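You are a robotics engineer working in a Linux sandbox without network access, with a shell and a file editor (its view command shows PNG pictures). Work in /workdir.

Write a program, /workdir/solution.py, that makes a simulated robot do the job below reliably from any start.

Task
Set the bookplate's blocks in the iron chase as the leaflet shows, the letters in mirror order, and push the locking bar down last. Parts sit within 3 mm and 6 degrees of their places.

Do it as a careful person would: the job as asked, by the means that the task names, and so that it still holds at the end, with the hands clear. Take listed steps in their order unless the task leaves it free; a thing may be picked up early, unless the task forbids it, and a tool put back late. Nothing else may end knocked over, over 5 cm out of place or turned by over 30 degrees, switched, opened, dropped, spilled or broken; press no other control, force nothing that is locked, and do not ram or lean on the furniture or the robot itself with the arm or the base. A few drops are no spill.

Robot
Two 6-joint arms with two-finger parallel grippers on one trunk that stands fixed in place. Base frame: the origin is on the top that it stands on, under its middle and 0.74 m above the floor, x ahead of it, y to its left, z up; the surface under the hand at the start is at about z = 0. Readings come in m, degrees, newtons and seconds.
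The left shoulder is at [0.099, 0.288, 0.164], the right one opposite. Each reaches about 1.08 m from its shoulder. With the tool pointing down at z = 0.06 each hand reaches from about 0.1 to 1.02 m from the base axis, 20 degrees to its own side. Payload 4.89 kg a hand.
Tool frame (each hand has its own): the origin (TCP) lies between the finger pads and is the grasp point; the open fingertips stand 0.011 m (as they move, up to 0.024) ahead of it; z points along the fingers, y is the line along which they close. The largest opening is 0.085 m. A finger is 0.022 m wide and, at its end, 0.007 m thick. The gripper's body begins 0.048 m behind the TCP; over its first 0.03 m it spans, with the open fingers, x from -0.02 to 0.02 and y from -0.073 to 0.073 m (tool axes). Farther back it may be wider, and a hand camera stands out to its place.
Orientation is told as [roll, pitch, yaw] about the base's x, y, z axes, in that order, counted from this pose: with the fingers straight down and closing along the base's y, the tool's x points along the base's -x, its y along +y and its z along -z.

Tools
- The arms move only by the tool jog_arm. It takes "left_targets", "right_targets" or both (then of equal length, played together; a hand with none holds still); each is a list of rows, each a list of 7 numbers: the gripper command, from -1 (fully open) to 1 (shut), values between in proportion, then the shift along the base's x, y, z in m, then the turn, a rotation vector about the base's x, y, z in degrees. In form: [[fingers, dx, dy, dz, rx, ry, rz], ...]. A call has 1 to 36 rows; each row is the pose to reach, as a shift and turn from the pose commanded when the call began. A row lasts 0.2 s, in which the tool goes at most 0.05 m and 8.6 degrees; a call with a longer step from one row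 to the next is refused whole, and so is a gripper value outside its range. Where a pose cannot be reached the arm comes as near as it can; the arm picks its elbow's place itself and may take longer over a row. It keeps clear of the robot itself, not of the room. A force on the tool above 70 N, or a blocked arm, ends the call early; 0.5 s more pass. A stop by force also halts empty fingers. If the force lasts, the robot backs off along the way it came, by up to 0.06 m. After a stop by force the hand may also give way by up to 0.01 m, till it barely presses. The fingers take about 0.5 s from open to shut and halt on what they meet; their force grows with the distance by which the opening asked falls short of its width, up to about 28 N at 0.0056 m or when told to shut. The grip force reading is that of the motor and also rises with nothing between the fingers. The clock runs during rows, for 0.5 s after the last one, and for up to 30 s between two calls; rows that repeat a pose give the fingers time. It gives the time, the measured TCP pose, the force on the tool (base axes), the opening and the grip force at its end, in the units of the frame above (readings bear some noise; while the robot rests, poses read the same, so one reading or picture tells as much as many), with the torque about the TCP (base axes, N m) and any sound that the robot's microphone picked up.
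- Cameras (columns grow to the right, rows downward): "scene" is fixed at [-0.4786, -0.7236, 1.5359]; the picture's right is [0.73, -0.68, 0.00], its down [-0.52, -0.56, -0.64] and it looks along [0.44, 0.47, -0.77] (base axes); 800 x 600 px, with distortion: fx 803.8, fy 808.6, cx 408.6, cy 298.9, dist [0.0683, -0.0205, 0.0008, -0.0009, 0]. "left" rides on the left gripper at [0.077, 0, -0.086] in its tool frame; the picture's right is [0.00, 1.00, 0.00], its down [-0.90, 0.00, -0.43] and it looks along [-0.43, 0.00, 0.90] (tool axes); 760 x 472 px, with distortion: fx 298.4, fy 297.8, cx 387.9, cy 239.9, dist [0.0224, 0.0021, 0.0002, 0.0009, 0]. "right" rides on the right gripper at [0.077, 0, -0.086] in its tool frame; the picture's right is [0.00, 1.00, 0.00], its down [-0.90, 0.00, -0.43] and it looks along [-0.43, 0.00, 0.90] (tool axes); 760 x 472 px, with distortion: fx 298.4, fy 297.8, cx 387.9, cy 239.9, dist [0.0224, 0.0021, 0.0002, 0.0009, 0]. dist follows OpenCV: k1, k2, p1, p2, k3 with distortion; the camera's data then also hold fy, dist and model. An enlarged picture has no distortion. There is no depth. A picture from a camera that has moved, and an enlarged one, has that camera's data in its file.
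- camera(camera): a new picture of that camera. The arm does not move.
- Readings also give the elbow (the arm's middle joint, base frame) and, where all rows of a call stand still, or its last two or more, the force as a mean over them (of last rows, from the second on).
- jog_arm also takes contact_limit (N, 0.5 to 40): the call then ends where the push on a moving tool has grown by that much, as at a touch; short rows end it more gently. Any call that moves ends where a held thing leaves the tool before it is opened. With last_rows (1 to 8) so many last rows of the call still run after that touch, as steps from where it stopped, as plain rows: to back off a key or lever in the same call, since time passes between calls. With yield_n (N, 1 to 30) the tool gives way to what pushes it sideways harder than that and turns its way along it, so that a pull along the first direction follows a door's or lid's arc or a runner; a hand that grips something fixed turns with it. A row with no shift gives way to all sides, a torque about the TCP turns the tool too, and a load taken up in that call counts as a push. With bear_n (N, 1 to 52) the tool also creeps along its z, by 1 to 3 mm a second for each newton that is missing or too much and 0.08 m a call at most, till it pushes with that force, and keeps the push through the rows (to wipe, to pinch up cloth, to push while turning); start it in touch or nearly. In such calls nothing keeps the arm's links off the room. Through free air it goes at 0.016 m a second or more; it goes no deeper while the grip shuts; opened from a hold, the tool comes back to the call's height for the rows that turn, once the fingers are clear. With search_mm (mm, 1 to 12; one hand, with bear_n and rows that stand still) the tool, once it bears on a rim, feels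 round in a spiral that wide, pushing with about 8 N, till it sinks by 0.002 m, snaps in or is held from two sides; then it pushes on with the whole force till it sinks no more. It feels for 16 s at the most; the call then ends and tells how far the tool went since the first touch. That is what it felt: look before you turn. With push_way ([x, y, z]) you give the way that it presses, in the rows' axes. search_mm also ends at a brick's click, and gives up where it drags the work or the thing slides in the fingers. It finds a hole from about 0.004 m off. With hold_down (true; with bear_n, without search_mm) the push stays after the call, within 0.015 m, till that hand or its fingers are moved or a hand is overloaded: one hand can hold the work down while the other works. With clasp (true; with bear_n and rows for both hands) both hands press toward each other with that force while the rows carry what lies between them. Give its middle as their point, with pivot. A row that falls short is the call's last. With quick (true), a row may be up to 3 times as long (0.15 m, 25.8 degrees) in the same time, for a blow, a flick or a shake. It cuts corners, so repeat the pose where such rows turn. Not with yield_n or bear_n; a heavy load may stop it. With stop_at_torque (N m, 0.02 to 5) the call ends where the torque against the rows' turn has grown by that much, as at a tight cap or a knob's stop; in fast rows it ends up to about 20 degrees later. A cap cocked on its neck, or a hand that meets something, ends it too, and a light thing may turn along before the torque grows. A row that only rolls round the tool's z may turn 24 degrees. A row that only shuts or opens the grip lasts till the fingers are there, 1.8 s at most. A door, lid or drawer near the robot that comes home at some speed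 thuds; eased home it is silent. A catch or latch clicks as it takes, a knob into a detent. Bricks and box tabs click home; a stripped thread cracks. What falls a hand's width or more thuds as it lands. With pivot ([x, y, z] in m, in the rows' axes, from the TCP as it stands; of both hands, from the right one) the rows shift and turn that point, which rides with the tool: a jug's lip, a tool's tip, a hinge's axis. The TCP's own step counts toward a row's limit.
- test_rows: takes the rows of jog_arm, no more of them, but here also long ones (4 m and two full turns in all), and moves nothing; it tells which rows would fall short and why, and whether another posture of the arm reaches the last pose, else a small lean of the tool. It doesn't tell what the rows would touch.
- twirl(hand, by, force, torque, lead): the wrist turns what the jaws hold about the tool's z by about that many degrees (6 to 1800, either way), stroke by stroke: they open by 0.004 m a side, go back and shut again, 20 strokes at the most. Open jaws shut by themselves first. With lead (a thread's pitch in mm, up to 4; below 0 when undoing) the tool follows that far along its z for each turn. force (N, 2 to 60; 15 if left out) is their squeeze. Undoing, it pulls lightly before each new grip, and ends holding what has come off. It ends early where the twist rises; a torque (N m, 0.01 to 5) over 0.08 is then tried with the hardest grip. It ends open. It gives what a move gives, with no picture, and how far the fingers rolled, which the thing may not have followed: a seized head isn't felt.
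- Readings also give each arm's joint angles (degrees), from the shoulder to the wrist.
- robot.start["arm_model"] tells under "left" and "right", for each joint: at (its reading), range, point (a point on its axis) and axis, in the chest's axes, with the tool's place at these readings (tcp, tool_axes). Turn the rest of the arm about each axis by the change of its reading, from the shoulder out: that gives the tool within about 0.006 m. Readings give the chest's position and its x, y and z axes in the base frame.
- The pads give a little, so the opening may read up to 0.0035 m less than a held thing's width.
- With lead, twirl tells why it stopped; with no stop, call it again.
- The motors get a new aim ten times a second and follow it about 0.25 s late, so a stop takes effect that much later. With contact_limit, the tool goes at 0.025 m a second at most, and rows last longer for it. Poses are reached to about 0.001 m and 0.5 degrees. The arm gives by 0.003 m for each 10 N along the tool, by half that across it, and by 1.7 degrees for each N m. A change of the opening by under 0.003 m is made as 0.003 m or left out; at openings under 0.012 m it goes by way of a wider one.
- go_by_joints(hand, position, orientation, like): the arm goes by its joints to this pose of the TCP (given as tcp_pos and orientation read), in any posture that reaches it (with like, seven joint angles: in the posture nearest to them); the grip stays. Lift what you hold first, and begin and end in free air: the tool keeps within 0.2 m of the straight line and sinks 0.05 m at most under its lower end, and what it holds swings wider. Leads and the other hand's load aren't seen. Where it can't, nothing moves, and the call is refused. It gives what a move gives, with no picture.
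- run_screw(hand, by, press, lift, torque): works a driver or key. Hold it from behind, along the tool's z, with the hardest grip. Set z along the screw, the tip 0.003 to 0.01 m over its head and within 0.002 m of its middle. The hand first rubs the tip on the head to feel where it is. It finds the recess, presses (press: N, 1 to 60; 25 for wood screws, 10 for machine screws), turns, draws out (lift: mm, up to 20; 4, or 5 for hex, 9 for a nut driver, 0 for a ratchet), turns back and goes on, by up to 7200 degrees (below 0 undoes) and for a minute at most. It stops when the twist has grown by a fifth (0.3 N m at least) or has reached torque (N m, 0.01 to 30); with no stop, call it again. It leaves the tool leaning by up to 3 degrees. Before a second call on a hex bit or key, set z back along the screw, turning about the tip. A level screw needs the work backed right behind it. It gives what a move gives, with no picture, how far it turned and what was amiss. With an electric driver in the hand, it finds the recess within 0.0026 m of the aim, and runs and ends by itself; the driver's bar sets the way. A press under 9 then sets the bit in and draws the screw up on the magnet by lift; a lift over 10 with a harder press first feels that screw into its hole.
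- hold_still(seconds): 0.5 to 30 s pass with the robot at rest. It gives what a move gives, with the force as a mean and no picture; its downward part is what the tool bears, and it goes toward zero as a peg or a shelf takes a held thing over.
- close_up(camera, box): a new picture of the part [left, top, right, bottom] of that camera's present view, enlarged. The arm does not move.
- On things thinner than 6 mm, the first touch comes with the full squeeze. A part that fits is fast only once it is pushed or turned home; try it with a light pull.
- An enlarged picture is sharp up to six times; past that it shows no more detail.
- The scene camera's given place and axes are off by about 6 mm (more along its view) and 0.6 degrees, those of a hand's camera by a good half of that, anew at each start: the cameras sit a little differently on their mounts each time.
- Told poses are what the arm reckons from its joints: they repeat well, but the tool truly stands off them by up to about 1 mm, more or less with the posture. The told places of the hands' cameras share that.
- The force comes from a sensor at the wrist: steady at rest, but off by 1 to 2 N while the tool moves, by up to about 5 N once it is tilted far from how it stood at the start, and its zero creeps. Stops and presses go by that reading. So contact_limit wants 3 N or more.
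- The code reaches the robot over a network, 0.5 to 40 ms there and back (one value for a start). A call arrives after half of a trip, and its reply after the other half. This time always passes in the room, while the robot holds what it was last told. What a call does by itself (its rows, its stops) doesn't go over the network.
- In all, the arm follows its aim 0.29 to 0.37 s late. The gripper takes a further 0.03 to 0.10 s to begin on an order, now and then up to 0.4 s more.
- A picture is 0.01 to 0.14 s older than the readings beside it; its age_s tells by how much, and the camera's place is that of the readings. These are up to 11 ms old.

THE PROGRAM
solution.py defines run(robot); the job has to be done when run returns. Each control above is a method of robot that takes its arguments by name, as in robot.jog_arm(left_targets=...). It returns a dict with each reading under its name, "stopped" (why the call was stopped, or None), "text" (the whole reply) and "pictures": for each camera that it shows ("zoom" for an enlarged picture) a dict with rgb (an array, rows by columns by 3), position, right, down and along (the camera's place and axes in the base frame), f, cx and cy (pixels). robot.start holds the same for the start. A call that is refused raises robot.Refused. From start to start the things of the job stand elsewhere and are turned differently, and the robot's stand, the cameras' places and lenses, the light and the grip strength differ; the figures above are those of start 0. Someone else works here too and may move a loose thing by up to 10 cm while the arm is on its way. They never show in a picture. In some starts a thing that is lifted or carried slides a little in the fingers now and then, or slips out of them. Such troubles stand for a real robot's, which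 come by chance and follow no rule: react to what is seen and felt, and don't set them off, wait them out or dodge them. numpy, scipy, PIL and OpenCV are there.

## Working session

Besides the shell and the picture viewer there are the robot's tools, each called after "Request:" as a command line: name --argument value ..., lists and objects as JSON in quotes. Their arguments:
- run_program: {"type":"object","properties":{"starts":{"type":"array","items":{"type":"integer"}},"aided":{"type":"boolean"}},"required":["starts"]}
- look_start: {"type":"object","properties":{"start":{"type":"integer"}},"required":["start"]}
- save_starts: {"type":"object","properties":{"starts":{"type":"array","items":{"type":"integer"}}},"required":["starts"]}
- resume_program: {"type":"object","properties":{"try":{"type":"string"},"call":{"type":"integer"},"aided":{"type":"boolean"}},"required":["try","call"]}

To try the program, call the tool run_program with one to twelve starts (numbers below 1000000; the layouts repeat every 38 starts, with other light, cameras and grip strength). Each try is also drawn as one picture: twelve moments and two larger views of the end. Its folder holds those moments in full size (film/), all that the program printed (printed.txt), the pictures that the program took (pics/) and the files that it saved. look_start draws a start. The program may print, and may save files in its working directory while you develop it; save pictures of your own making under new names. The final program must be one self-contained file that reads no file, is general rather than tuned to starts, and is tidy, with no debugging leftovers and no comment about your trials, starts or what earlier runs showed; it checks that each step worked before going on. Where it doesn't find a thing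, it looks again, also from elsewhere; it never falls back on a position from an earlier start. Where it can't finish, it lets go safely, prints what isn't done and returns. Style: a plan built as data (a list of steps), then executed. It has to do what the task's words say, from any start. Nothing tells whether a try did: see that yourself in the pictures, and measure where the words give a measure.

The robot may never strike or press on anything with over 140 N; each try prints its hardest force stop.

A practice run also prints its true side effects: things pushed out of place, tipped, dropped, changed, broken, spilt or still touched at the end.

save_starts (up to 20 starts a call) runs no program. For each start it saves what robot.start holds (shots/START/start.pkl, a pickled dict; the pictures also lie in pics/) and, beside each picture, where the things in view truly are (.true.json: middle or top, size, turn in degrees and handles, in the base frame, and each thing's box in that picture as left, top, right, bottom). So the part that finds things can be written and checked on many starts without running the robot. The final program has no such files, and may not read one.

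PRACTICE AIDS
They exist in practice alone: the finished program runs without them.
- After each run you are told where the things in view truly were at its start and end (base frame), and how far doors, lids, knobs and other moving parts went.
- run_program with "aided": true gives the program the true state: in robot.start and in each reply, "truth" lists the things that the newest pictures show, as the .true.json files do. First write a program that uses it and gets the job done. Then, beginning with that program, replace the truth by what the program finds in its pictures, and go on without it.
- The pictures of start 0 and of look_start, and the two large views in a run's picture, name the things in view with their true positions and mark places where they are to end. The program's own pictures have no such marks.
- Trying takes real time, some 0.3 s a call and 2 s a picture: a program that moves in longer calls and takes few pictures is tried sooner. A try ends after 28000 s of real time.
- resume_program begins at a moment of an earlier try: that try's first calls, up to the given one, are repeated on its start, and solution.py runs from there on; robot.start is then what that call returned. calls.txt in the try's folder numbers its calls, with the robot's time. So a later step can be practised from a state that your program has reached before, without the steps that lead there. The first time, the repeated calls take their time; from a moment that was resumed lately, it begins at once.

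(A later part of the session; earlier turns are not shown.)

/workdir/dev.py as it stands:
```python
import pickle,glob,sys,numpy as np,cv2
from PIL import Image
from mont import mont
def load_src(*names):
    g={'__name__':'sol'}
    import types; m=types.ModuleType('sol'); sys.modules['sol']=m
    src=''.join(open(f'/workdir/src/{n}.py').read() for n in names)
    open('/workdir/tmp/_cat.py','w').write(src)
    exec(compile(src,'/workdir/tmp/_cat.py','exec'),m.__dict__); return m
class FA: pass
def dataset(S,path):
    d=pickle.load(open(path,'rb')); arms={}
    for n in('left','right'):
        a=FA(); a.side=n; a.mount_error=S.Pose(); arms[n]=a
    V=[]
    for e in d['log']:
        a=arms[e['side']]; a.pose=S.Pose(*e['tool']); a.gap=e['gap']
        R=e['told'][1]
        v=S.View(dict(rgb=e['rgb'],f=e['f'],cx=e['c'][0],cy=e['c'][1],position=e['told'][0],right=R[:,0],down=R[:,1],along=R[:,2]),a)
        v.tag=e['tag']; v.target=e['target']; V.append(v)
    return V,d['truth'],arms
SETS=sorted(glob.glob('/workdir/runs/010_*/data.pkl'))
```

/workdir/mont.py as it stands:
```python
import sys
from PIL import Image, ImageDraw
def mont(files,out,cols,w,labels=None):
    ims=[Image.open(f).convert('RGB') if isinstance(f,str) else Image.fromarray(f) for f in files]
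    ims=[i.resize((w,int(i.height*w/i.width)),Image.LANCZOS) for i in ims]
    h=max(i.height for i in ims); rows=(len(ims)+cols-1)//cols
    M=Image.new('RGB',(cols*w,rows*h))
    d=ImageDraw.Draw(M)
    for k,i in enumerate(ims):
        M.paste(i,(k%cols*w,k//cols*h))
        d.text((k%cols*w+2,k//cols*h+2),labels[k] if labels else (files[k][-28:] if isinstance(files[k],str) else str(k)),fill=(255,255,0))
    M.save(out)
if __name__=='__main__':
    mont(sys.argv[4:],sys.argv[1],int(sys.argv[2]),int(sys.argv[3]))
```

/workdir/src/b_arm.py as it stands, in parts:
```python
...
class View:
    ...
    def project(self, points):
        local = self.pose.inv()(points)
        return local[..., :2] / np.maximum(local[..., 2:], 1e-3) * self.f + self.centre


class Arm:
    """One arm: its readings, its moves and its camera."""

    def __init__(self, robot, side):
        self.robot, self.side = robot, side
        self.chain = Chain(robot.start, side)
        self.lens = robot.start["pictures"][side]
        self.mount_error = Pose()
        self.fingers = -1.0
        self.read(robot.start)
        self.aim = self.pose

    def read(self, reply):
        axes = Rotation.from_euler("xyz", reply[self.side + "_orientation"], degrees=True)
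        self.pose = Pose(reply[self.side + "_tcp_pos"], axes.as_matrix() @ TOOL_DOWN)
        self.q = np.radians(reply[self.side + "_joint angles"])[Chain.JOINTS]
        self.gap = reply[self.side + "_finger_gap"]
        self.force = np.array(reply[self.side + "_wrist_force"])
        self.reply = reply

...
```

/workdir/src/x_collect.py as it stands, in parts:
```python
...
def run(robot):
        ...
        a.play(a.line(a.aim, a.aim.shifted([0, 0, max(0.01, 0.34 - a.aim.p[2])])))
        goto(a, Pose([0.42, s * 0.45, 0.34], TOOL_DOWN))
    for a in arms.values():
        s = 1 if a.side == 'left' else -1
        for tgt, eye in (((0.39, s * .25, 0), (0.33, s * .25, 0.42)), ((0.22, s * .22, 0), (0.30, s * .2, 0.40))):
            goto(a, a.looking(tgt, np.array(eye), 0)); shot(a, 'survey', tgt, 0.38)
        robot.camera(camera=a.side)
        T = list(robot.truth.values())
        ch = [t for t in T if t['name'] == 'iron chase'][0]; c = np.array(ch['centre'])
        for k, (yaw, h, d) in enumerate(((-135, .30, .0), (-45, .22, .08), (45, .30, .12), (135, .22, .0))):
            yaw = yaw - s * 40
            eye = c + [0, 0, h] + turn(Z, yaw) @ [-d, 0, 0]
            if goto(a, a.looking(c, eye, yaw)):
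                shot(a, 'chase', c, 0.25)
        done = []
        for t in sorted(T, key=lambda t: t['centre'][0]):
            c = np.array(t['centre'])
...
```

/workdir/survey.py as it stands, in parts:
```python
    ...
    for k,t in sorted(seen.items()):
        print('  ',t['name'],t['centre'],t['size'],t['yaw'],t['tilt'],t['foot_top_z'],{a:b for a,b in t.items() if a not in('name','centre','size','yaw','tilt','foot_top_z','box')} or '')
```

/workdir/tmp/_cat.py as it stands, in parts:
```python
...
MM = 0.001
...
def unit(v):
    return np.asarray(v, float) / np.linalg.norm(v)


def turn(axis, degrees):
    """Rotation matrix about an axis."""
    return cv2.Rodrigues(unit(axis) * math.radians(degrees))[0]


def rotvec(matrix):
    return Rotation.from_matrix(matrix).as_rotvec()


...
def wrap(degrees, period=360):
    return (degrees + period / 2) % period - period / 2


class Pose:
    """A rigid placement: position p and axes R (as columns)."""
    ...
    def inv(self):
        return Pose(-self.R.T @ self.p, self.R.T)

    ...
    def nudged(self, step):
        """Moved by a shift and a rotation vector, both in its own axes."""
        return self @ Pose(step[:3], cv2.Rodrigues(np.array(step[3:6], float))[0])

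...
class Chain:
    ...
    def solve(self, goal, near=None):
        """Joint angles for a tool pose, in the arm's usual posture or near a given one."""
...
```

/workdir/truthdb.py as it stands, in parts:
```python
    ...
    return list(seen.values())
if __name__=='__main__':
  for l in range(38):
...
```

```bash
cd /workdir; d=$(ls -d runs/*start1 | tail -1); echo $d; grep -v '^ *$' $d/printed.txt | cut -c1-200; python3 - <<E
from dev import *
S=load_src('a_base','b_arm')
V,T,A=dataset(S,'$d/data.pkl')
mont([v.rgb.astype('uint8') for v in V if v.tag in('corner','fingers')],'tmp/m.png',3,560)
E
```

```text
runs/011_start1
table g -1 gap 0.0853 stopped in row 14 (right hand) [ 0.1601 -0.1001  0.0106] [0.6 0.2 0.9]
       [ 0.1601 -0.1001  0.0106] [ 0.  -0.1  0.8]
table g -0.3 gap 0.0551 stopped in row 10 (right hand) [ 0.1604 -0.0995  0.0199] [0.4 0.2 0.7]
       [ 0.1603 -0.0996  0.0199] [0.4 0.  0.8]
table g 0.1 gap 0.0383 stopped in row 8 (right hand): [ 0.1592 -0.1     0.0226] [0.1 0.  1.7]
       [ 0.1592 -0.1     0.0227] [-0.3  0.1  1. ]
table g 0.2 gap 0.0343 stopped in row 8 (right hand): [ 0.1602 -0.1003  0.0229] [0.2 0.3 1. ]
       [ 0.1602 -0.1003  0.0229] [0.5 0.3 0.5]
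table g 0.6 gap 0.0173 stopped in row 7 (right hand): [ 0.16   -0.1003  0.0241] [ 0.1 -0.1  0.8]
       [ 0.16   -0.1003  0.0241] [-0.2  0.3  0.3]
table g 1 gap 0.0 stopped in row 8 (right hand): [ 0.16   -0.0996  0.0236] [ 0.3 -0.2  1.5]
       [ 0.16   -0.0996  0.0236] [ 0.3 -0.2  0.8]
time: 88.8
left_tcp_pos: [0.42, 0.4497, 0.3396]
left_orientation: [0.0, -0.1, 0.0]
left_wrist_force:
floor [ 0.2946 -0.0555  0.0297] [ 0.5 -0.1  1.2]
wall [ 0.2816 -0.1404  0.0408] [0.2 0.4 0.9]
foot [ 0.2222 -0.0833  0.0405] [0.3 0.7 0.8]
head [ 0.3556 -0.1061  0.0408] [0.  0.1 0.5]
side 1 0 stopped in row 12 (right hand): the force on the tool change [ 0.06871734 -0.00045585  0.032     ] [0.1 0.9 0.6]
side -1 0 stopped in row 11 (right hand): the force on the tool change [-0.06725635  0.00018102  0.032     ] [ 0.1 -0.6  0. ]
side 0 1 stopped in row 10 (right hand): the force on the tool change [-0.00034075  0.04945557  0.0318    ] [-0.8  0.2  0.3]
side 0 -1 stopped in row 11 (right hand): the force on the tool change [-0.00015309 -0.04953379  0.032     ] [0.8 0.2 0.4]
```

View /workdir/tmp/m.png

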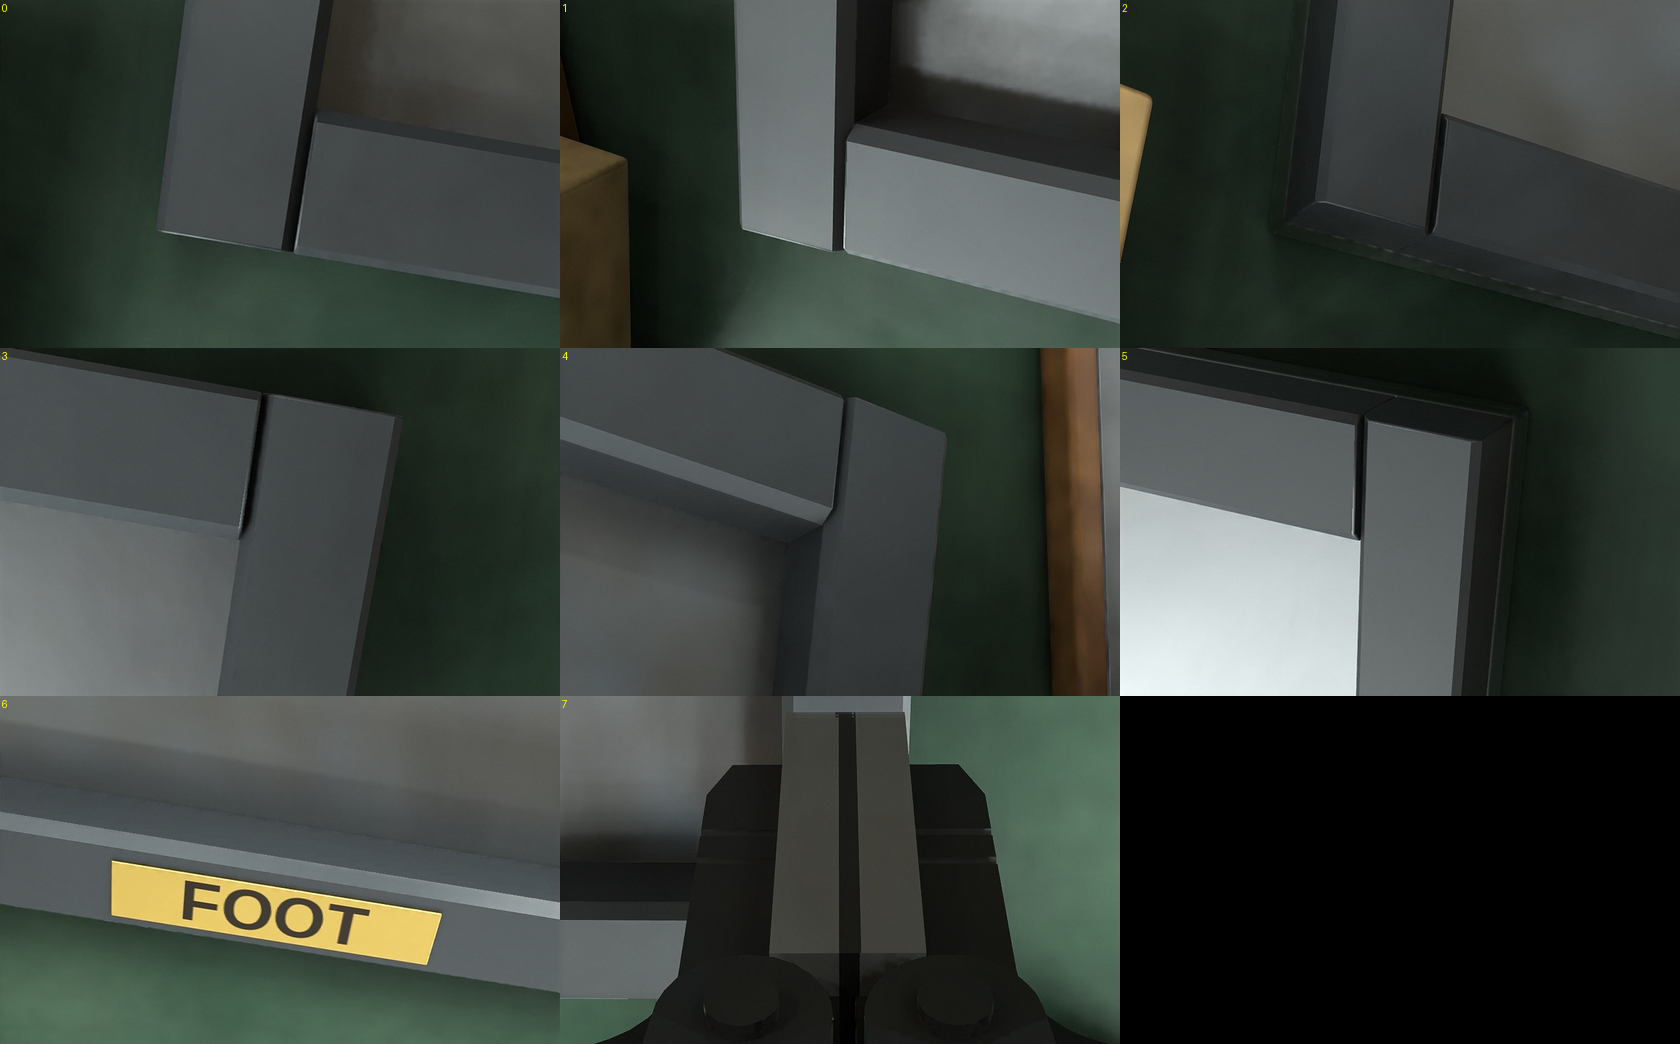

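```bash
cd /workdir
cat > src/d_fit.py <<'E'


# ----------------------------------------------------------------------------------------------
# Fitting models to the edges in pictures
# ----------------------------------------------------------------------------------------------

WARM = np.array([1.0, 0.0, -1.0])    # wood against felt, board or iron
YELLOW = np.array([0.0, 1.0, -1.0])  # wood against black, red or glinting ink
GREY = np.array([0.8, -1.6, 0.8])    # iron against green felt


@dataclass
class Edges:
    """Points on a model's edges. Its tint falls when one steps off an edge along `out`."""
    points: np.ndarray
    along: np.ndarray
    out: np.ndarray
    tint: np.ndarray

    @staticmethod
    def between(starts, ends, outs, tint, spacing, margin=0.0):
        """Evenly spaced points on straight edges."""
        starts, ends = np.reshape(starts, (-1, 3)), np.reshape(ends, (-1, 3))
        lengths = np.linalg.norm(ends - starts, axis=1)
        counts = np.maximum(1, np.round((lengths - 2 * margin) / spacing)).astype(int)
        which = np.repeat(np.arange(len(counts)), counts)
        shares = (np.arange(len(which)) - (np.cumsum(counts) - counts)[which] + 0.5) / counts[which]
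        along = ((ends - starts) / lengths[:, None])[which]
        run = margin + shares * (lengths[which] - 2 * margin)
        return Edges(starts[which] + along * run[:, None], along,
                     np.reshape(outs, (-1, 3))[which], np.tile(tint, (len(which), 1)))

    def __add__(self, other):
        return Edges(*(np.r_[a, b] for a, b in zip(vars(self).values(), vars(other).values())))

    def __getitem__(self, which):
        return Edges(*(a[which] for a in vars(self).values()))


@dataclass
class Match:
    """Where a model's edge points were found in one view."""
    view: View
    points: np.ndarray
    normals: np.ndarray
    found: np.ndarray
    weights: np.ndarray

    def misses(self, pose):
        return np.sum((self.view.project(pose(self.points)) - self.found) * self.normals, axis=1)


def match_edges(view, shape, pose, reach):
    """Searches the picture across each edge point, up to reach (m) to either side."""
    edges = shape.edges(pose.inv()(view.pose.p))
    edges = edges[view.sees(pose(edges.points), 4)]
    if not len(edges.points):
        return None
    at = view.project(pose(edges.points))
    along = view.project(pose(edges.points + edges.along * 1e-4)) - at
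    along /= np.linalg.norm(along, axis=1, keepdims=True) + 1e-9
    normals = along[:, ::-1] * [1, -1]
    outward = view.project(pose(edges.points + edges.out * 1e-4)) - at
    normals *= np.sign(np.sum(normals * outward, axis=1, keepdims=True))

    scale = view.scale(pose.p)
    pixels = max(2.0, reach * scale)
    step = max(0.5, pixels / 16)
    across = np.arange(-math.ceil(pixels / step) - 4, math.ceil(pixels / step) + 5) * step
    colours = 0
    for slide in np.linspace(-0.4, 0.4, 5) * shape.spacing * scale:
        grid = np.float32((at + along * slide)[:, None] + normals[:, None] * across[:, None])
        colours = colours + cv2.remap(view.rgb, grid, None, cv2.INTER_LINEAR,
                                      borderMode=cv2.BORDER_REPLICATE) / 5
    tint = np.einsum("nmc,nc->nm", colours, edges.tint)
    light = colours.sum(axis=2) + 30
    hue_fall = -ndimage.gaussian_filter1d(tint / light, 1.6, axis=1, order=1, mode="nearest")
    fall = hue_fall if pixels > 3 else -ndimage.gaussian_filter1d(tint, 1.6, axis=1, order=1,
                                                                  mode="nearest")
    favour = np.exp(-0.5 * (across / pixels) ** 2) * (np.abs(across) <= pixels + step)
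    rows, best = np.arange(len(at)), np.clip((fall * favour).argmax(axis=1), 1, len(across) - 2)
    before, peak, after = (fall[rows, best + k] for k in (-1, 0, 1))
    fine = np.clip(0.5 * (after - before) / np.maximum(2 * peak - before - after, 1e-9), -1, 1)
    strength = np.clip((hue_fall[rows, best] - 0.002) / 0.008, 0, 1)
    weights = strength * (peak >= np.maximum(before, after) * 0.97)
    return Match(view, edges.points, normals, at + normals * (across[best] + fine * step)[:, None],
                 weights)


def solve_step(misses, weights, count, prior, tolerance):
    """One robust Gauss-Newton step. misses(step) and prior(step) give residuals."""
    probes = np.eye(count) * 1e-6
    base, held = misses(np.zeros(count)), prior(np.zeros(count))
    slope = np.array([misses(probe) - base for probe in probes]).T / 1e-6
    pull = np.array([prior(probe) - held for probe in probes]).T / 1e-6
    step = np.zeros(count)
    for _ in range(5):
        trust = weights / (1 + ((base + slope @ step) / tolerance) ** 2) ** 2 / tolerance ** 2
        step = -np.linalg.solve(slope.T @ (slope * trust[:, None]) + pull.T @ pull,
                                slope.T @ (base * trust) + pull.T @ held)
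    return step


FREE = (5 * MM, 5 * MM, 5 * MM, 10, 10, 10)
FLAT = (20 * MM, 20 * MM, 0.3 * MM, 0.01, 0.01, 20)


def fit_pose(shape, pose, views, reaches, leeway=FREE):
    """Refines a pose by the edges. Returns it with the share of edge points that agree.

    leeway tells how far it is expected to be off along and about its own axes (m, degrees).
    """
    first, leeway = pose, np.r_[leeway[:3], np.radians(leeway[3:])]
    matches = []
    for reach in reaches:
        matches = [m for m in (match_edges(v, shape, pose, reach) for v in views) if m]
        if not matches:
            return pose, 0.0

        def misses(step):
            moved = pose.nudged(step)
            return np.concatenate([m.misses(moved) for m in matches])

        def prior(step):
            off = first.inv() @ pose.nudged(step)
            return np.r_[off.p, cv2.Rodrigues(off.R)[0].ravel()] / leeway

        tolerance = max(1.2, 0.6 * reach * views[0].scale(pose.p))
        weights = np.concatenate([m.weights for m in matches])
        pose = pose.nudged(solve_step(misses, weights, 6, prior, tolerance))
    near = [(np.abs(m.misses(pose)) < max(1.0, 0.4 * MM * m.view.scale(pose.p)))
            & (m.weights > 0.2) for m in matches]
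    return pose, float(np.concatenate(near).mean())
E
python3 - <<'E'
s=open('/workdir/src/b_arm.py').read()
s=s.replace('''self.f + self.centre

''','''self.f + self.centre

    def scale(self, point):
        """Pixels a metre at a point."""
        return self.f / max(0.02, self.pose.inv()(point)[2])

    def sees(self, points, border=0):
        at = self.project(points)
        size = np.array(self.rgb.shape[1::-1])
        return np.all((at > border) & (at < size - 1 - border), axis=-1)

    def on_plane(self, pixels, height):
        """Where the rays through pixels meet a level plane."""
        pixels = np.asarray(pixels, float)
        rays = np.concatenate([(pixels - self.centre) / self.f, np.ones_like(pixels[..., :1])], -1)
        rays = rays @ self.pose.R.T
        return self.pose.p + rays * ((height - self.pose.p[2]) / rays[..., 2:])

''',1)
open('/workdir/src/b_arm.py','w').write(s)
E
cat > t_chase.py <<'E'
from dev import *
S=load_src('a_base','b_arm','d_fit'); globals().update({k:v for k,v in vars(S).items() if not k.startswith('__')})
class Ch:
    spacing=0.004
    def __init__(s): s.par=np.array([95,76.5,1.3,3.,22,-68.5,5.5,17.3])
    def edges(s,eye):
        a,b,cw,chh,lw,lc,lh,lz=s.par*MM; st=[];en=[];ou=[]
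        for n,h,l in((X,a,b),(-X,a,b),(Y,b,a),(-Y,b,a)):
            if eye@n>h-0.002: continue
            t=np.cross(Z,n)
            c=max([(h-cw,0.017),(h,0.017-chh)],key=lambda p:(p[0]-eye@n)/(eye[2]-p[1]))
            m=n*c[0]+Z*c[1]; L=l-(0.018 if n[1] else 0.003)
            st.append(m-t*L);en.append(m+t*L);ou.append(n)
        E=Edges.between(st,en,ou,GREY,s.spacing)
        c=np.array([[-lw,lc-lh,lz],[lw,lc-lh,lz],[lw,lc+lh,lz],[-lw,lc+lh,lz]])
        return E+Edges.between(c,np.roll(c,-1,0),[-Y,X,Y,-X],WARM,0.003,0.001)
def draw(v,shape,pose,reach=0.001):
    im=v.rgb.astype('uint8').copy(); m=match_edges(v,shape,pose,reach)
    if m:
      for p,f,w in zip(v.project(pose(m.points)),m.found,m.weights):
        cv2.circle(im,tuple(np.int32(p*16)),24,(0,255,255) if w>.2 else (255,0,0),-1,cv2.LINE_AA,4)
    return im
def calib(shape,pose,views,reaches,geo=False):
    arm=views[0].arm
    for reach in reaches:
        ms=[match_edges(v,shape,pose,reach) for v in views]; m0=arm.mount_error; p0=shape.par.copy()
        def misses(st):
            arm.mount_error=m0.nudged(st[6:12]); mv=pose.nudged(st[:6])
            if geo:
                shape.par=p0+st[12:]*1000
                for m,keep in zip(ms,keeps): m.points=shape.edges(m.eye).points[keep]
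            r=np.concatenate([m.misses(mv) for m in ms]); arm.mount_error=m0; return r
        if geo:
            keeps=[]
            for m in ms:
                m.eye=pose.inv()(m.view.pose.p); keeps.append(m.view.sees(pose(shape.edges(m.eye).points),4))
        def prior(st):
            mv=pose.nudged(st[:6]); e=m0.nudged(st[6:12])
            return np.r_[mv.p[2]/0.001,mv.R[2,:2]/0.001,e.p/0.005,rotvec(e.R)/0.01,st[12:]/0.001]
        st=solve_step(misses,np.concatenate([m.weights for m in ms]),12+(len(p0) if geo else 0),prior,max(1.,0.6*reach*views[0].scale(pose.p)))
        r=misses(st); w=np.concatenate([m.weights for m in ms])
        arm.mount_error=m0.nudged(st[6:12]); pose=pose.nudged(st[:6])
    return pose,np.median(np.abs(r[w>.2]))
if __name__=='__main__':
  np.set_printoptions(precision=2,suppress=True,linewidth=160)
  for p in ['/workdir/runs/011_start1/data.pkl']+SETS:
    V,T,A=dataset(S,p); t=[t for t in T if t['name']=='iron chase'][0]
    for side in A:
        vs=[v for v in V if v.tag=='chase' and v.arm.side==side]
        if not vs: continue
        sh=Ch(); P=Pose([*t['centre'][:2],0],turn(Z,t['yaw']))
        P,r=calib(sh,P,vs,[.008,.006,.004,.003,.002,.001,.001])
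        P,r=calib(sh,P,vs,[.001,.001],geo=True)
        e=A[side].mount_error
        print(p[18:26],side,'res %.2f'%r,'pos',(P.p-[*t['centre'][:2],0])/MM,'mount',e.p/MM,np.degrees(rotvec(e.R)),sh.par)
        if '011' in p: mont([draw(v,sh,P) for v in vs[:4]],'tmp/m.png',2,760)
E
python3 t_chase.py
```

```text
Traceback (most recent call last):
  File "/workdir/t_chase.py", line 53, in <module>
    P,r=calib(sh,P,vs,[.001,.001],geo=True)
        ~~~~~^^^^^^^^^^^^^^^^^^^^^^^^^^^^^^
  File "/workdir/t_chase.py", line 40, in calib
    st=solve_step(misses,np.concatenate([m.weights for m in ms]),12+(len(p0) if geo else 0),prior,max(1.,0.6*reach*views[0].scale(pose.p)))
  File "/workdir/tmp/_cat.py", line 372, in solve_step
    slope = np.array([misses(probe) - base for probe in probes]).T / 1e-6
                      ~~~~~~^^^^^^^
  File "/workdir/t_chase.py", line 31, in misses
    for m,keep in zip(ms,keeps): m.points=shape.edges(m.eye).points[keep]
                                          ~~~~~~~~~~~~~~~~~~~~~~~~~^^^^^^
IndexError: boolean index did not match indexed array along axis 0; size of axis is 186 but size of corresponding boolean axis is 184
```

```bash
cd /workdir; sed -i 's/L=l-(0.018 if n\[1\] else 0.003)/L=0.076 if n[1] else 0.072/; s/WARM,0.003,0.001)/WARM,0.0047,0.001)/' t_chase.py; python3 t_chase.py
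```

```text
start1/d right res 0.14 pos [-0.85 -0.38  0.24] mount [-0.62  2.44 -0.26] [ 0.07  0.33 -0.53] [ 94.89  76.58   0.22   0.54  22.   -68.88   5.1   17.88]
start10/ left res 0.19 pos [-0.14 -0.02 -0.47] mount [-0.19  0.68  6.14] [-0.09  0.03  0.3 ] [ 95.43  77.14   0.93   2.68  22.   -68.67   5.09  18.08]
start10/ right res 0.17 pos [-0.05 -0.91  0.11] mount [-1.45  0.77 -3.32] [-0.14 -0.    0.43] [ 95.41  76.99   1.14   2.49  22.   -68.78   5.18  17.04]
start14/ left res 0.17 pos [1.11 0.18 0.3 ] mount [-3.23 -1.92  1.78] [-0.12  0.02  0.17] [ 95.34  76.96   1.09   2.24  22.   -68.98   5.14  17.09]
start14/ right res 0.30 pos [0.42 0.86 0.37] mount [0.7  1.3  0.08] [0.18 0.31 0.32] [ 95.68  77.41   1.03   2.57  22.   -68.79   5.25  17.73]
start23/ left res 0.15 pos [-0.87 -0.66  0.35] mount [-4.43 -3.04 -1.5 ] [0.18 0.03 0.  ] [ 95.3   76.93   1.41   2.35  22.   -68.81   5.17  17.14]
start23/ right res 0.20 pos [1.19 0.68 0.09] mount [ 3.09  0.47 -2.79] [ 0.11 -0.24  0.47] [ 95.52  77.1    0.37   2.78  22.   -69.11   5.19  18.16]
start3/d left res 0.13 pos [ 1.24 -1.89 -0.6 ] mount [ 3.44 -2.9   4.1 ] [0.01 0.18 0.  ] [ 94.96  76.69   1.72   2.74  22.   -68.87   5.14  16.55]
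start3/d right res 0.13 pos [ 0.08 -0.18  0.21] mount [-3.96 -1.87  0.42] [ 0.26 -0.1   0.19] [ 95.26  76.95   1.36   2.9   22.   -68.91   5.17  16.73]
start33/ left res 0.09 pos [ 0.26 -0.4  -0.28] mount [ 1.86 -1.81  6.68] [-0.25  0.22  0.5 ] [ 95.62  77.24   0.69   1.9   22.   -69.1    5.1   18.02]
start33/ right res 0.15 pos [-0.99  0.55  0.03] mount [-3.07  0.51 -8.26] [0.05 0.18 0.31] [ 95.24  76.87   0.93   2.14  22.   -68.66   5.24  17.46]
start34/ left res 0.14 pos [-0.02 -0.45 -0.71] mount [-0.8  -0.87 -2.25] [-0.09  0.3   0.13] [ 95.66  77.3    0.82   2.39  22.   -68.89   5.11  18.11]
start34/ right res 0.16 pos [ 0.68  0.03 -0.41] mount [2.28 1.75 4.22] [0.02 0.03 0.42] [ 95.13  76.81   0.73   1.32  22.   -69.     5.16  16.86]
start37/ left res 0.22 pos [ 0.45 -0.5  -0.15] mount [ 0.2  -0.14  3.94] [-0.15  0.36 -0.12] [ 95.67  77.25   1.2    2.2   22.   -69.37   5.26  16.74]Traceback (most recent call last):
  File "/workdir/t_chase.py", line 53, in <module>
    P,r=calib(sh,P,vs,[.001,.001],geo=True)
        ~~~~~^^^^^^^^^^^^^^^^^^^^^^^^^^^^^^
  File "/workdir/t_chase.py", line 41, in calib
    r=misses(st); w=np.concatenate([m.weights for m in ms])
  File "/workdir/t_chase.py", line 31, in misses
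    for m,keep in zip(ms,keeps): m.points=shape.edges(m.eye).points[keep]
                                          ~~~~~~~~~~~~~~~~~~~~~~~~~^^^^^^
IndexError: boolean index did not match indexed array along axis 0; size of axis is 170 but size of corresponding boolean axis is 132
```

```bash
cd /workdir
cat > t_glyph.py <<'E'
from t_chase import *
np.set_printoptions(precision=2,suppress=True,linewidth=160)
class Bx:
    spacing=0.002
    def __init__(s,size,r=0.6): s.size=np.array(size,float); s.r=r*MM
    def edges(s,eye):
        h=s.size/2; c=Z*h[2]; e=eye-c; st=[];en=[];ou=[]
        for k in range(3):
            i,j=(k+1)%3,(k+2)%3
            for a in(-1,1):
                for b in(-1,1):
                    if (a*e[i]>h[i])==(b*e[j]>h[j]): continue
                    n=a*np.eye(3)[i]+b*np.eye(3)[j]; t=np.eye(3)[k]
                    p=n*(h-s.r); m=unit(np.cross(t,e-p)); m*=np.sign(m@n); p=p+m*s.r+c
                    st.append(p-t*h[k]);en.append(p+t*h[k]);ou.append(m)
        return Edges.between(st,en,ou,WARM,s.spacing,0.001)
def loadcal(p):
    V,T,A=dataset(S,p); t=[t for t in T if t['name']=='iron chase'][0]
    for side in A:
        vs=[v for v in V if v.tag=='chase' and v.arm.side==side]
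        sh=Ch(); sh.par=np.array([95.3,76.9,1.1,2.4,22,-68.85,5.15,17.3]); P=Pose([*t['centre'][:2],0],turn(Z,t['yaw']))
        P,r=calib(sh,P,vs,[.008,.006,.004,.003,.002,.001,.001])
    return V,T,A
def rectify(v,pose,w,d,z,res=0.1):
    xs=(np.arange(int(w/res))+.5)*res-w/2; ys=d/2-(np.arange(int(d/res))+.5)*res
    g=np.stack([*np.meshgrid(xs,ys),np.full((len(ys),len(xs)),z)],-1)*MM
    return cv2.remap(v.rgb,np.float32(v.project(pose(g))),None,cv2.INTER_CUBIC)
if __name__=='__main__':
    import collections
    R=collections.defaultdict(list); SZ=collections.defaultdict(list); mounts={}
    for p in SETS:
        V,T,A=loadcal(p); mounts[p]={k:(a.mount_error.p,a.mount_error.R) for k,a in A.items()}
        for t in T:
            vs=[v for v in V if v.tag==t['name'] and np.linalg.norm(v.target-t['centre'])<0.005]
            if len(vs)<2 or t['tilt']>0: continue
            sz=np.array(t['size']); sz[2]=min(sz[2],0.02)
            sh=Bx(sz); P=Pose([*t['centre'][:2],t['foot_top_z'][0]],turn(Z,t['yaw']))
            P,q=fit_pose(sh,P,vs,[.003,.002,.001,.0005,.0004],(.005,.005,.003,.05,.05,5))
            # size refinement
            for it in range(3):
                ms=[match_edges(v,sh,P,.0004) for v in vs]; s0=sh.size.copy()
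                def misses(st):
                    out=[]
                    for m in ms:
                        pts=m.points*(1+st[6:9]/s0)
                        out.append(np.sum((m.view.project(P.nudged(st)(pts))-m.found)*m.normals,1))
                    return np.concatenate(out)
                st=solve_step(misses,np.concatenate([m.weights for m in ms]),9,lambda st:st/np.array([.005,.005,.005,.001,.001,.1,.002,.002,.0001]),1.)
                P=P.nudged(st); sh.size=s0+st[6:9]
            SZ[t['name']].append(np.r_[sh.size/MM,P.p[2]/MM-t['foot_top_z'][0]/MM,q])
            if sz[0]<0.1:
                for v in vs: R[t['name']].append((rectify(v,P,sz[0]/MM+4,sz[1]/MM+4,23),P.inv()(v.pose.p)))
    pickle.dump(mounts,open('tmp/mounts.pkl','wb')); pickle.dump(dict(R),open('tmp/rect.pkl','wb'))
    for k,v in SZ.items(): print(k,len(v),np.median(v,0),np.std(v,0))
    ims=[np.median([r[0] for r in R[k]],0).clip(0,255).astype('uint8') for k in sorted(R) if 'space' not in k]
    H=max(i.shape[0] for i in ims); Image.fromarray(np.hstack([np.pad(i,((0,H-i.shape[0]),(0,4),(0,0))) for i in ims])).resize((1900,int(H*1900/sum(i.shape[1]+4 for i in ims)))).save('tmp/m.png')
E
python3 t_glyph.py
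```

```text
letter e block 7 [18.97 33.84 20.07  0.92  0.94] [0.06 0.09 0.04 0.98 0.1 ]
letter x block 7 [23.57 33.89 20.04  1.24  0.64] [0.21 0.13 0.04 0.54 0.06]
blank space block 8 [13.46 33.97 20.01 -0.61  0.5 ] [0.6  0.18 0.02 1.42 0.07]
letter b block 5 [20.42 33.99 20.01  0.54  0.55] [0.29 0.05 0.04 0.36 0.1 ]
letter r block 6 [21.93 34.01 20.07  0.51  0.91] [0.12 0.32 0.03 0.63 0.14]
letter i block 12 [12.06 33.79 20.06  0.83  0.82] [0.16 0.11 0.06 0.58 0.14]
fern block 5 [57.84 51.96 20.03  0.78  0.83] [0.13 0.19 0.05 0.66 0.07]
flower block 13 [49.25 51.84 20.05  0.34  0.69] [0.19 0.13 0.06 0.79 0.08]
spacing strip 8 [156.27  13.64  13.99  -0.15   0.86] [0.45 0.13 0.03 0.7  0.11]
letter l block 4 [17.58 33.92 20.14  0.04  0.64] [0.43 0.07 0.03 0.72 0.08]
letter s block 6 [16.06 33.83 20.03  0.47  0.74] [0.05 0.14 0.04 0.64 0.15]
locking bar 1 [155.88  19.19  20.    -4.94   0.47] [0. 0. 0. 0. 0.]
```

View /workdir/tmp/m.png

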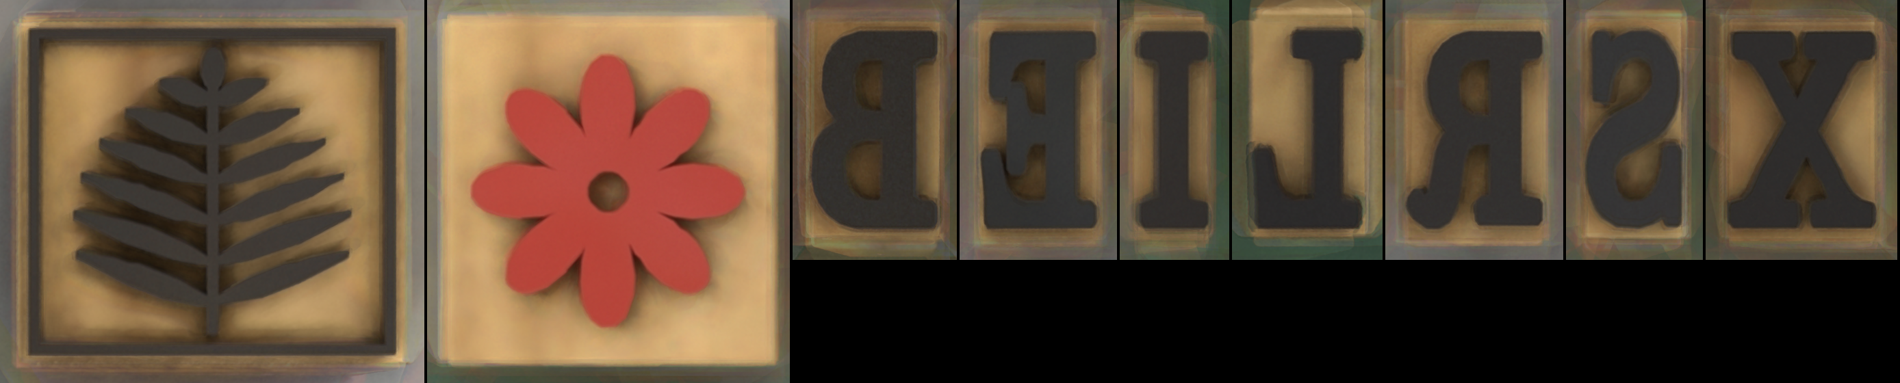

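```bash
cd /workdir; cat > t_outl.py <<'E'
from t_glyph import *
R=pickle.load(open('tmp/rect.pkl','rb')); out={}; ims=[]
for k in sorted(R):
    if 'space' in k: continue
    L=[]
    for im,eye in R[k]:
        im=cv2.GaussianBlur(im,(0,0),1.0)
        y=(im@YELLOW)/(im.sum(2)+20)
        H,W=y.shape; inner=y[35:-35,35:-35]
        lo,hi=np.percentile(inner,[15,90])
        if hi-lo<0.08: continue
        L.append(np.float32(np.clip((y-lo)/(hi-lo),0,1)))
    ref=np.median(L,0)
    for it in range(2):
        A=[]
        for l in L:
            r=cv2.matchTemplate(l[15:-15,15:-15],np.float32(ref[25:-25,25:-25]),cv2.TM_CCOEFF_NORMED); dy,dx=np.unravel_index(r.argmax(),r.shape)
            A.append(l)
    m=np.percentile(L,72,axis=0)
    if k.startswith('f'): m=(m+m[:,::-1])/2
    if k.startswith('fl') or ' i ' in k: m=(m+m[::-1,::-1])/2
    ink=(cv2.GaussianBlur(m,(0,0),1.2)<0.42).astype('uint8'); ink[:27]=0;ink[-27:]=0;ink[:,:27]=0;ink[:,-27:]=0
    n,lab,st,_=cv2.connectedComponentsWithStats(ink); ink=(lab==1+st[1:,4].argmax()).astype('uint8') if 'fern' not in k else ink
    cs,_=cv2.findContours(ink,cv2.RETR_CCOMP,cv2.CHAIN_APPROX_NONE); H,W=ink.shape
    ps=[cv2.approxPolyDP(c,1.9,True)[:,0] for c in cs if cv2.contourArea(c)>80]
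    out[k]=[np.c_[p[:,0]+.5-W/2,H/2-p[:,1]-.5].round().astype(int) for p in ps]
    vis=np.median([r[0] for r in R[k]],0).clip(0,255).astype('uint8'); vis=np.clip(vis*1.5,0,255).astype('uint8'); cv2.polylines(vis,ps,True,(0,255,255),1); ims.append(vis)
    print(k,[len(p) for p in ps],np.vstack(out[k]).min(0),np.vstack(out[k]).max(0))
pickle.dump(out,open('tmp/outl.pkl','wb'))
# bar
V,T,A=loadcal('/workdir/runs/010_start3/data.pkl'); t=[t for t in T if t['name']=='locking bar'][0]
vs=[v for v in V if v.tag==t['name']]
bar=[rectify(v,Pose([*t['centre'][:2],0],turn(Z,t['yaw'])),180,52,z,0.2).clip(0,255).astype('uint8') for v in vs for z in (20,10)]
H=max(i.shape[0] for i in ims); top=np.hstack([np.pad(i,((0,H-i.shape[0]),(0,4),(0,0))) for i in ims]); top=cv2.resize(top,(1800,int(H*1800/top.shape[1])),interpolation=cv2.INTER_AREA)
Image.fromarray(np.vstack([top,np.hstack(bar[:2]),np.hstack(bar[2:])])).save('tmp/m.png')
E
python3 t_outl.py
```

```text
fern block [148, 8, 13] [-266 -236] [264 236]
flower block [82, 14] [-196 -196] [196 196]
letter b block [29, 13, 10] [ -90 -140] [ 88 142]
letter e block [29, 15, 12] [ -80 -140] [ 84 140]
letter i block [26] [ -48 -140] [ 48 140]
letter l block [33] [ -78 -142] [ 76 144]
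letter r block [43, 10] [ -98 -142] [ 98 140]
letter s block [52] [ -68 -138] [ 66 140]
letter x block [60] [-104 -140] [106 142]
```

View /workdir/tmp/m.png

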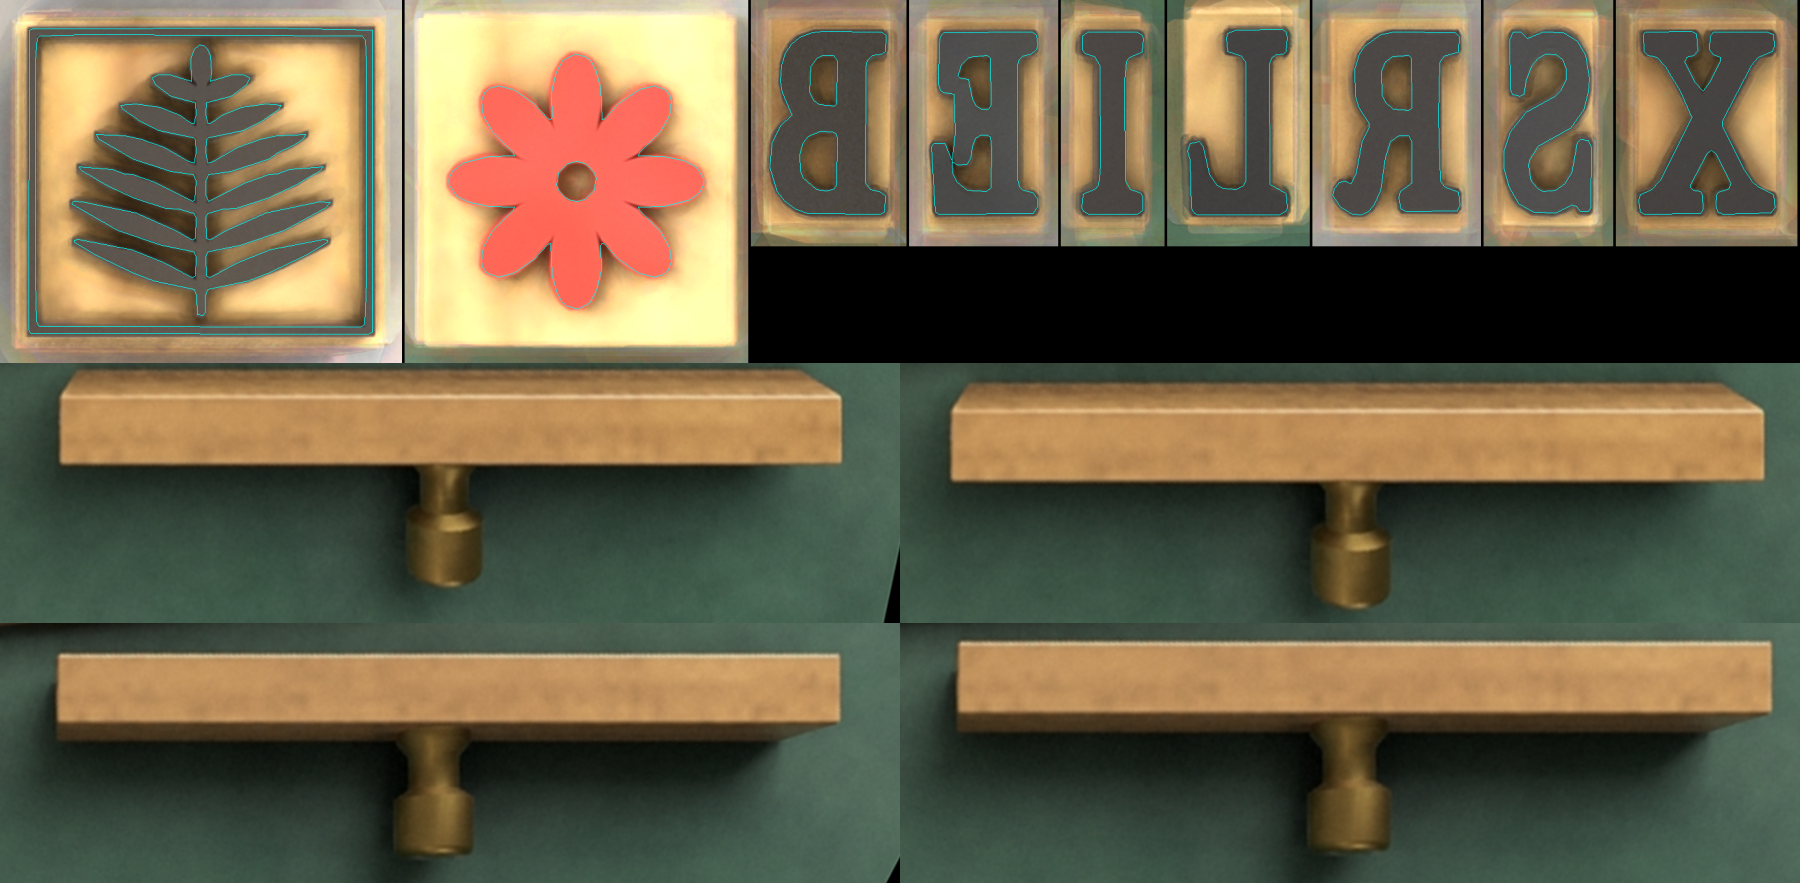

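```bash
cd /workdir; python3 - <<'E'
import pickle,numpy as np,cv2,textwrap
O=pickle.load(open('tmp/outl.pkl','rb'))
def fmt(p): return ' '.join('%d,%d'%tuple(q) for q in p)
def simp(p,e): return cv2.approxPolyDP(np.int32(p)[:,None],e,True)[:,0]
lines=[]
for k in 'exlibrs':
    ps=[simp(p,2.4) for p in O[f'letter {k} block']]
    t=' / '.join(fmt(p) for p in ps)
    w=textwrap.wrap(t,88)
    lines.append(f'    "{k.upper()}": '+'\n         '.join('"%s%s"'%(x,' ' if i<len(w)-1 else '') for i,x in enumerate(w))+',')
open('tmp/letters.txt','w').write('\n'.join(lines))
f=simp(O['fern block'][0],3.0); print(fmt(f[f[:,0]>=0])); print(O['fern block'][1].tolist(),O['fern block'][2].tolist())
f=O['flower block'][0]; a=np.degrees(np.arctan2(f[:,0],f[:,1])); print(fmt(f[np.abs(a)<24])); print(np.hypot(*O['flower block'][1].T).mean())
E
cat tmp/letters.txt
```

```text
4,-206 10,-166 72,-154 104,-142 196,-94 196,-90 106,-106 14,-148 8,-146 10,-108 60,-98 128,-76 200,-32 100,-48 14,-90 8,-88 10,-50 34,-42 54,-42 104,-26 184,16 188,22 136,18 104,10 12,-30 8,-20 12,10 104,34 162,72 94,66 10,28 8,64 12,68 64,78 92,92 124,118 100,120 64,114 10,90 8,122 46,132 70,148 76,160 48,164 14,154 14,194 10,204
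[[-264, 234], [-266, -230], [-262, -234], [258, -236], [264, -232], [264, 234], [110, 236], [-258, 236]] [[-252, 220], [-248, 224], [-178, 226], [248, 224], [254, 218], [256, 184], [256, -154], [252, -220], [246, -224], [-250, -224], [-254, -216], [-256, -154], [-256, 184]]
-2,196 -20,188 -32,168 -38,136 -38,98 -40,96 40,96 38,144 30,172 22,186 14,192
30.803416326544813
    "E": "-62,140 -68,122 -70,60 -66,50 -46,44 -44,-14 -48,-58 -60,-32 -76,-32 -80,-36 -74,-136 "
         "-70,-140 76,-140 84,-128 84,-118 76,-108 60,-104 52,-88 52,90 60,104 74,106 82,114 "
         "82,136 76,140 / 6,-18 10,-22 12,-100 4,-106 -26,-104 -40,-92 -48,-78 -48,-60 -40,-64 "
         "-26,-64 -12,-24 -4,-18 / -22,102 6,104 10,100 12,28 8,22 -4,22 -12,28 -18,38 -24,68 "
         "-40,72 -34,90",
    "X": "-94,140 -98,136 -96,110 -90,104 -76,102 -64,88 -40,50 -22,8 -72,-88 -84,-102 -102,-110 "
         "-102,-136 -96,-140 -10,-140 -6,-134 -6,-110 -20,-104 -24,-94 0,-48 8,-42 38,-92 34,-102 "
         "18,-106 14,-128 18,-138 100,-138 106,-130 104,-110 70,-90 24,-6 24,4 70,90 80,102 "
         "102,110 104,136 94,140 10,140 6,134 4,114 10,106 22,102 22,96 6,64 -6,50 -18,62 -34,94 "
         "-30,102 -20,104 -14,112 -16,138 -22,142",
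    "L": "68,144 -4,144 -16,138 -16,110 4,104 12,94 12,-90 -4,-102 -32,-96 -44,-80 -54,-36 -60,-28 "
         "-74,-32 -78,-44 -74,-56 -72,-132 -68,-140 64,-142 74,-136 74,-108 48,-94 48,90 58,106 "
         "70,106 74,110 76,132 74,140",
    "I": "-38,140 -46,134 -46,112 -28,102 -20,88 -18,-66 -22,-96 -26,-102 -46,-110 -48,-130 "
         "-46,-136 -38,-140 38,-140 46,-134 46,-112 28,-102 20,-88 18,66 22,96 26,102 46,110 "
         "48,130 46,136 38,140",
    "B": "-26,140 -58,122 -72,90 -72,48 -56,12 -74,-4 -88,-32 -90,-68 -80,-106 -52,-132 -32,-140 "
         "80,-140 86,-136 88,-112 80,-106 64,-102 56,-92 58,86 60,96 68,104 88,110 88,136 82,140 / "
         "-12,-12 12,-16 14,-22 12,-96 8,-102 -4,-104 -18,-102 -40,-84 -44,-74 -40,-30 -32,-20 / "
         "-8,104 8,104 14,96 10,26 -14,28 -24,36 -30,48 -28,88 -18,100",
    "R": "-24,136 -50,118 -58,106 -64,84 -64,42 -58,24 -42,0 -54,-30 -62,-78 -70,-94 -80,-90 "
         "-88,-92 -96,-102 -98,-112 -86,-130 -68,-140 -54,-142 -42,-136 -24,-104 -18,-54 -10,-28 "
         "4,-20 18,-20 24,-28 24,-92 6,-106 6,-132 14,-136 94,-136 98,-128 96,-106 74,-98 68,-90 "
         "64,10 66,94 74,104 96,110 96,134 90,140 -4,140 / -6,102 18,104 22,100 24,24 18,20 -6,22 "
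         "-18,32 -22,44 -24,80 -18,94",
    "S": "-54,140 -60,128 -56,44 -38,44 -26,88 -16,100 -4,106 12,106 22,98 28,84 28,66 10,42 "
         "-34,16 -58,-14 -68,-44 -68,-70 -60,-98 -46,-124 -22,-138 12,-138 36,-126 44,-128 50,-136 "
         "62,-136 66,-130 66,-38 62,-26 50,-26 44,-30 36,-76 26,-94 12,-104 -8,-106 -26,-90 "
         "-30,-58 -16,-36 34,-8 54,20 64,68 58,104 44,126 24,140 -8,140 -32,130 -42,140",
```

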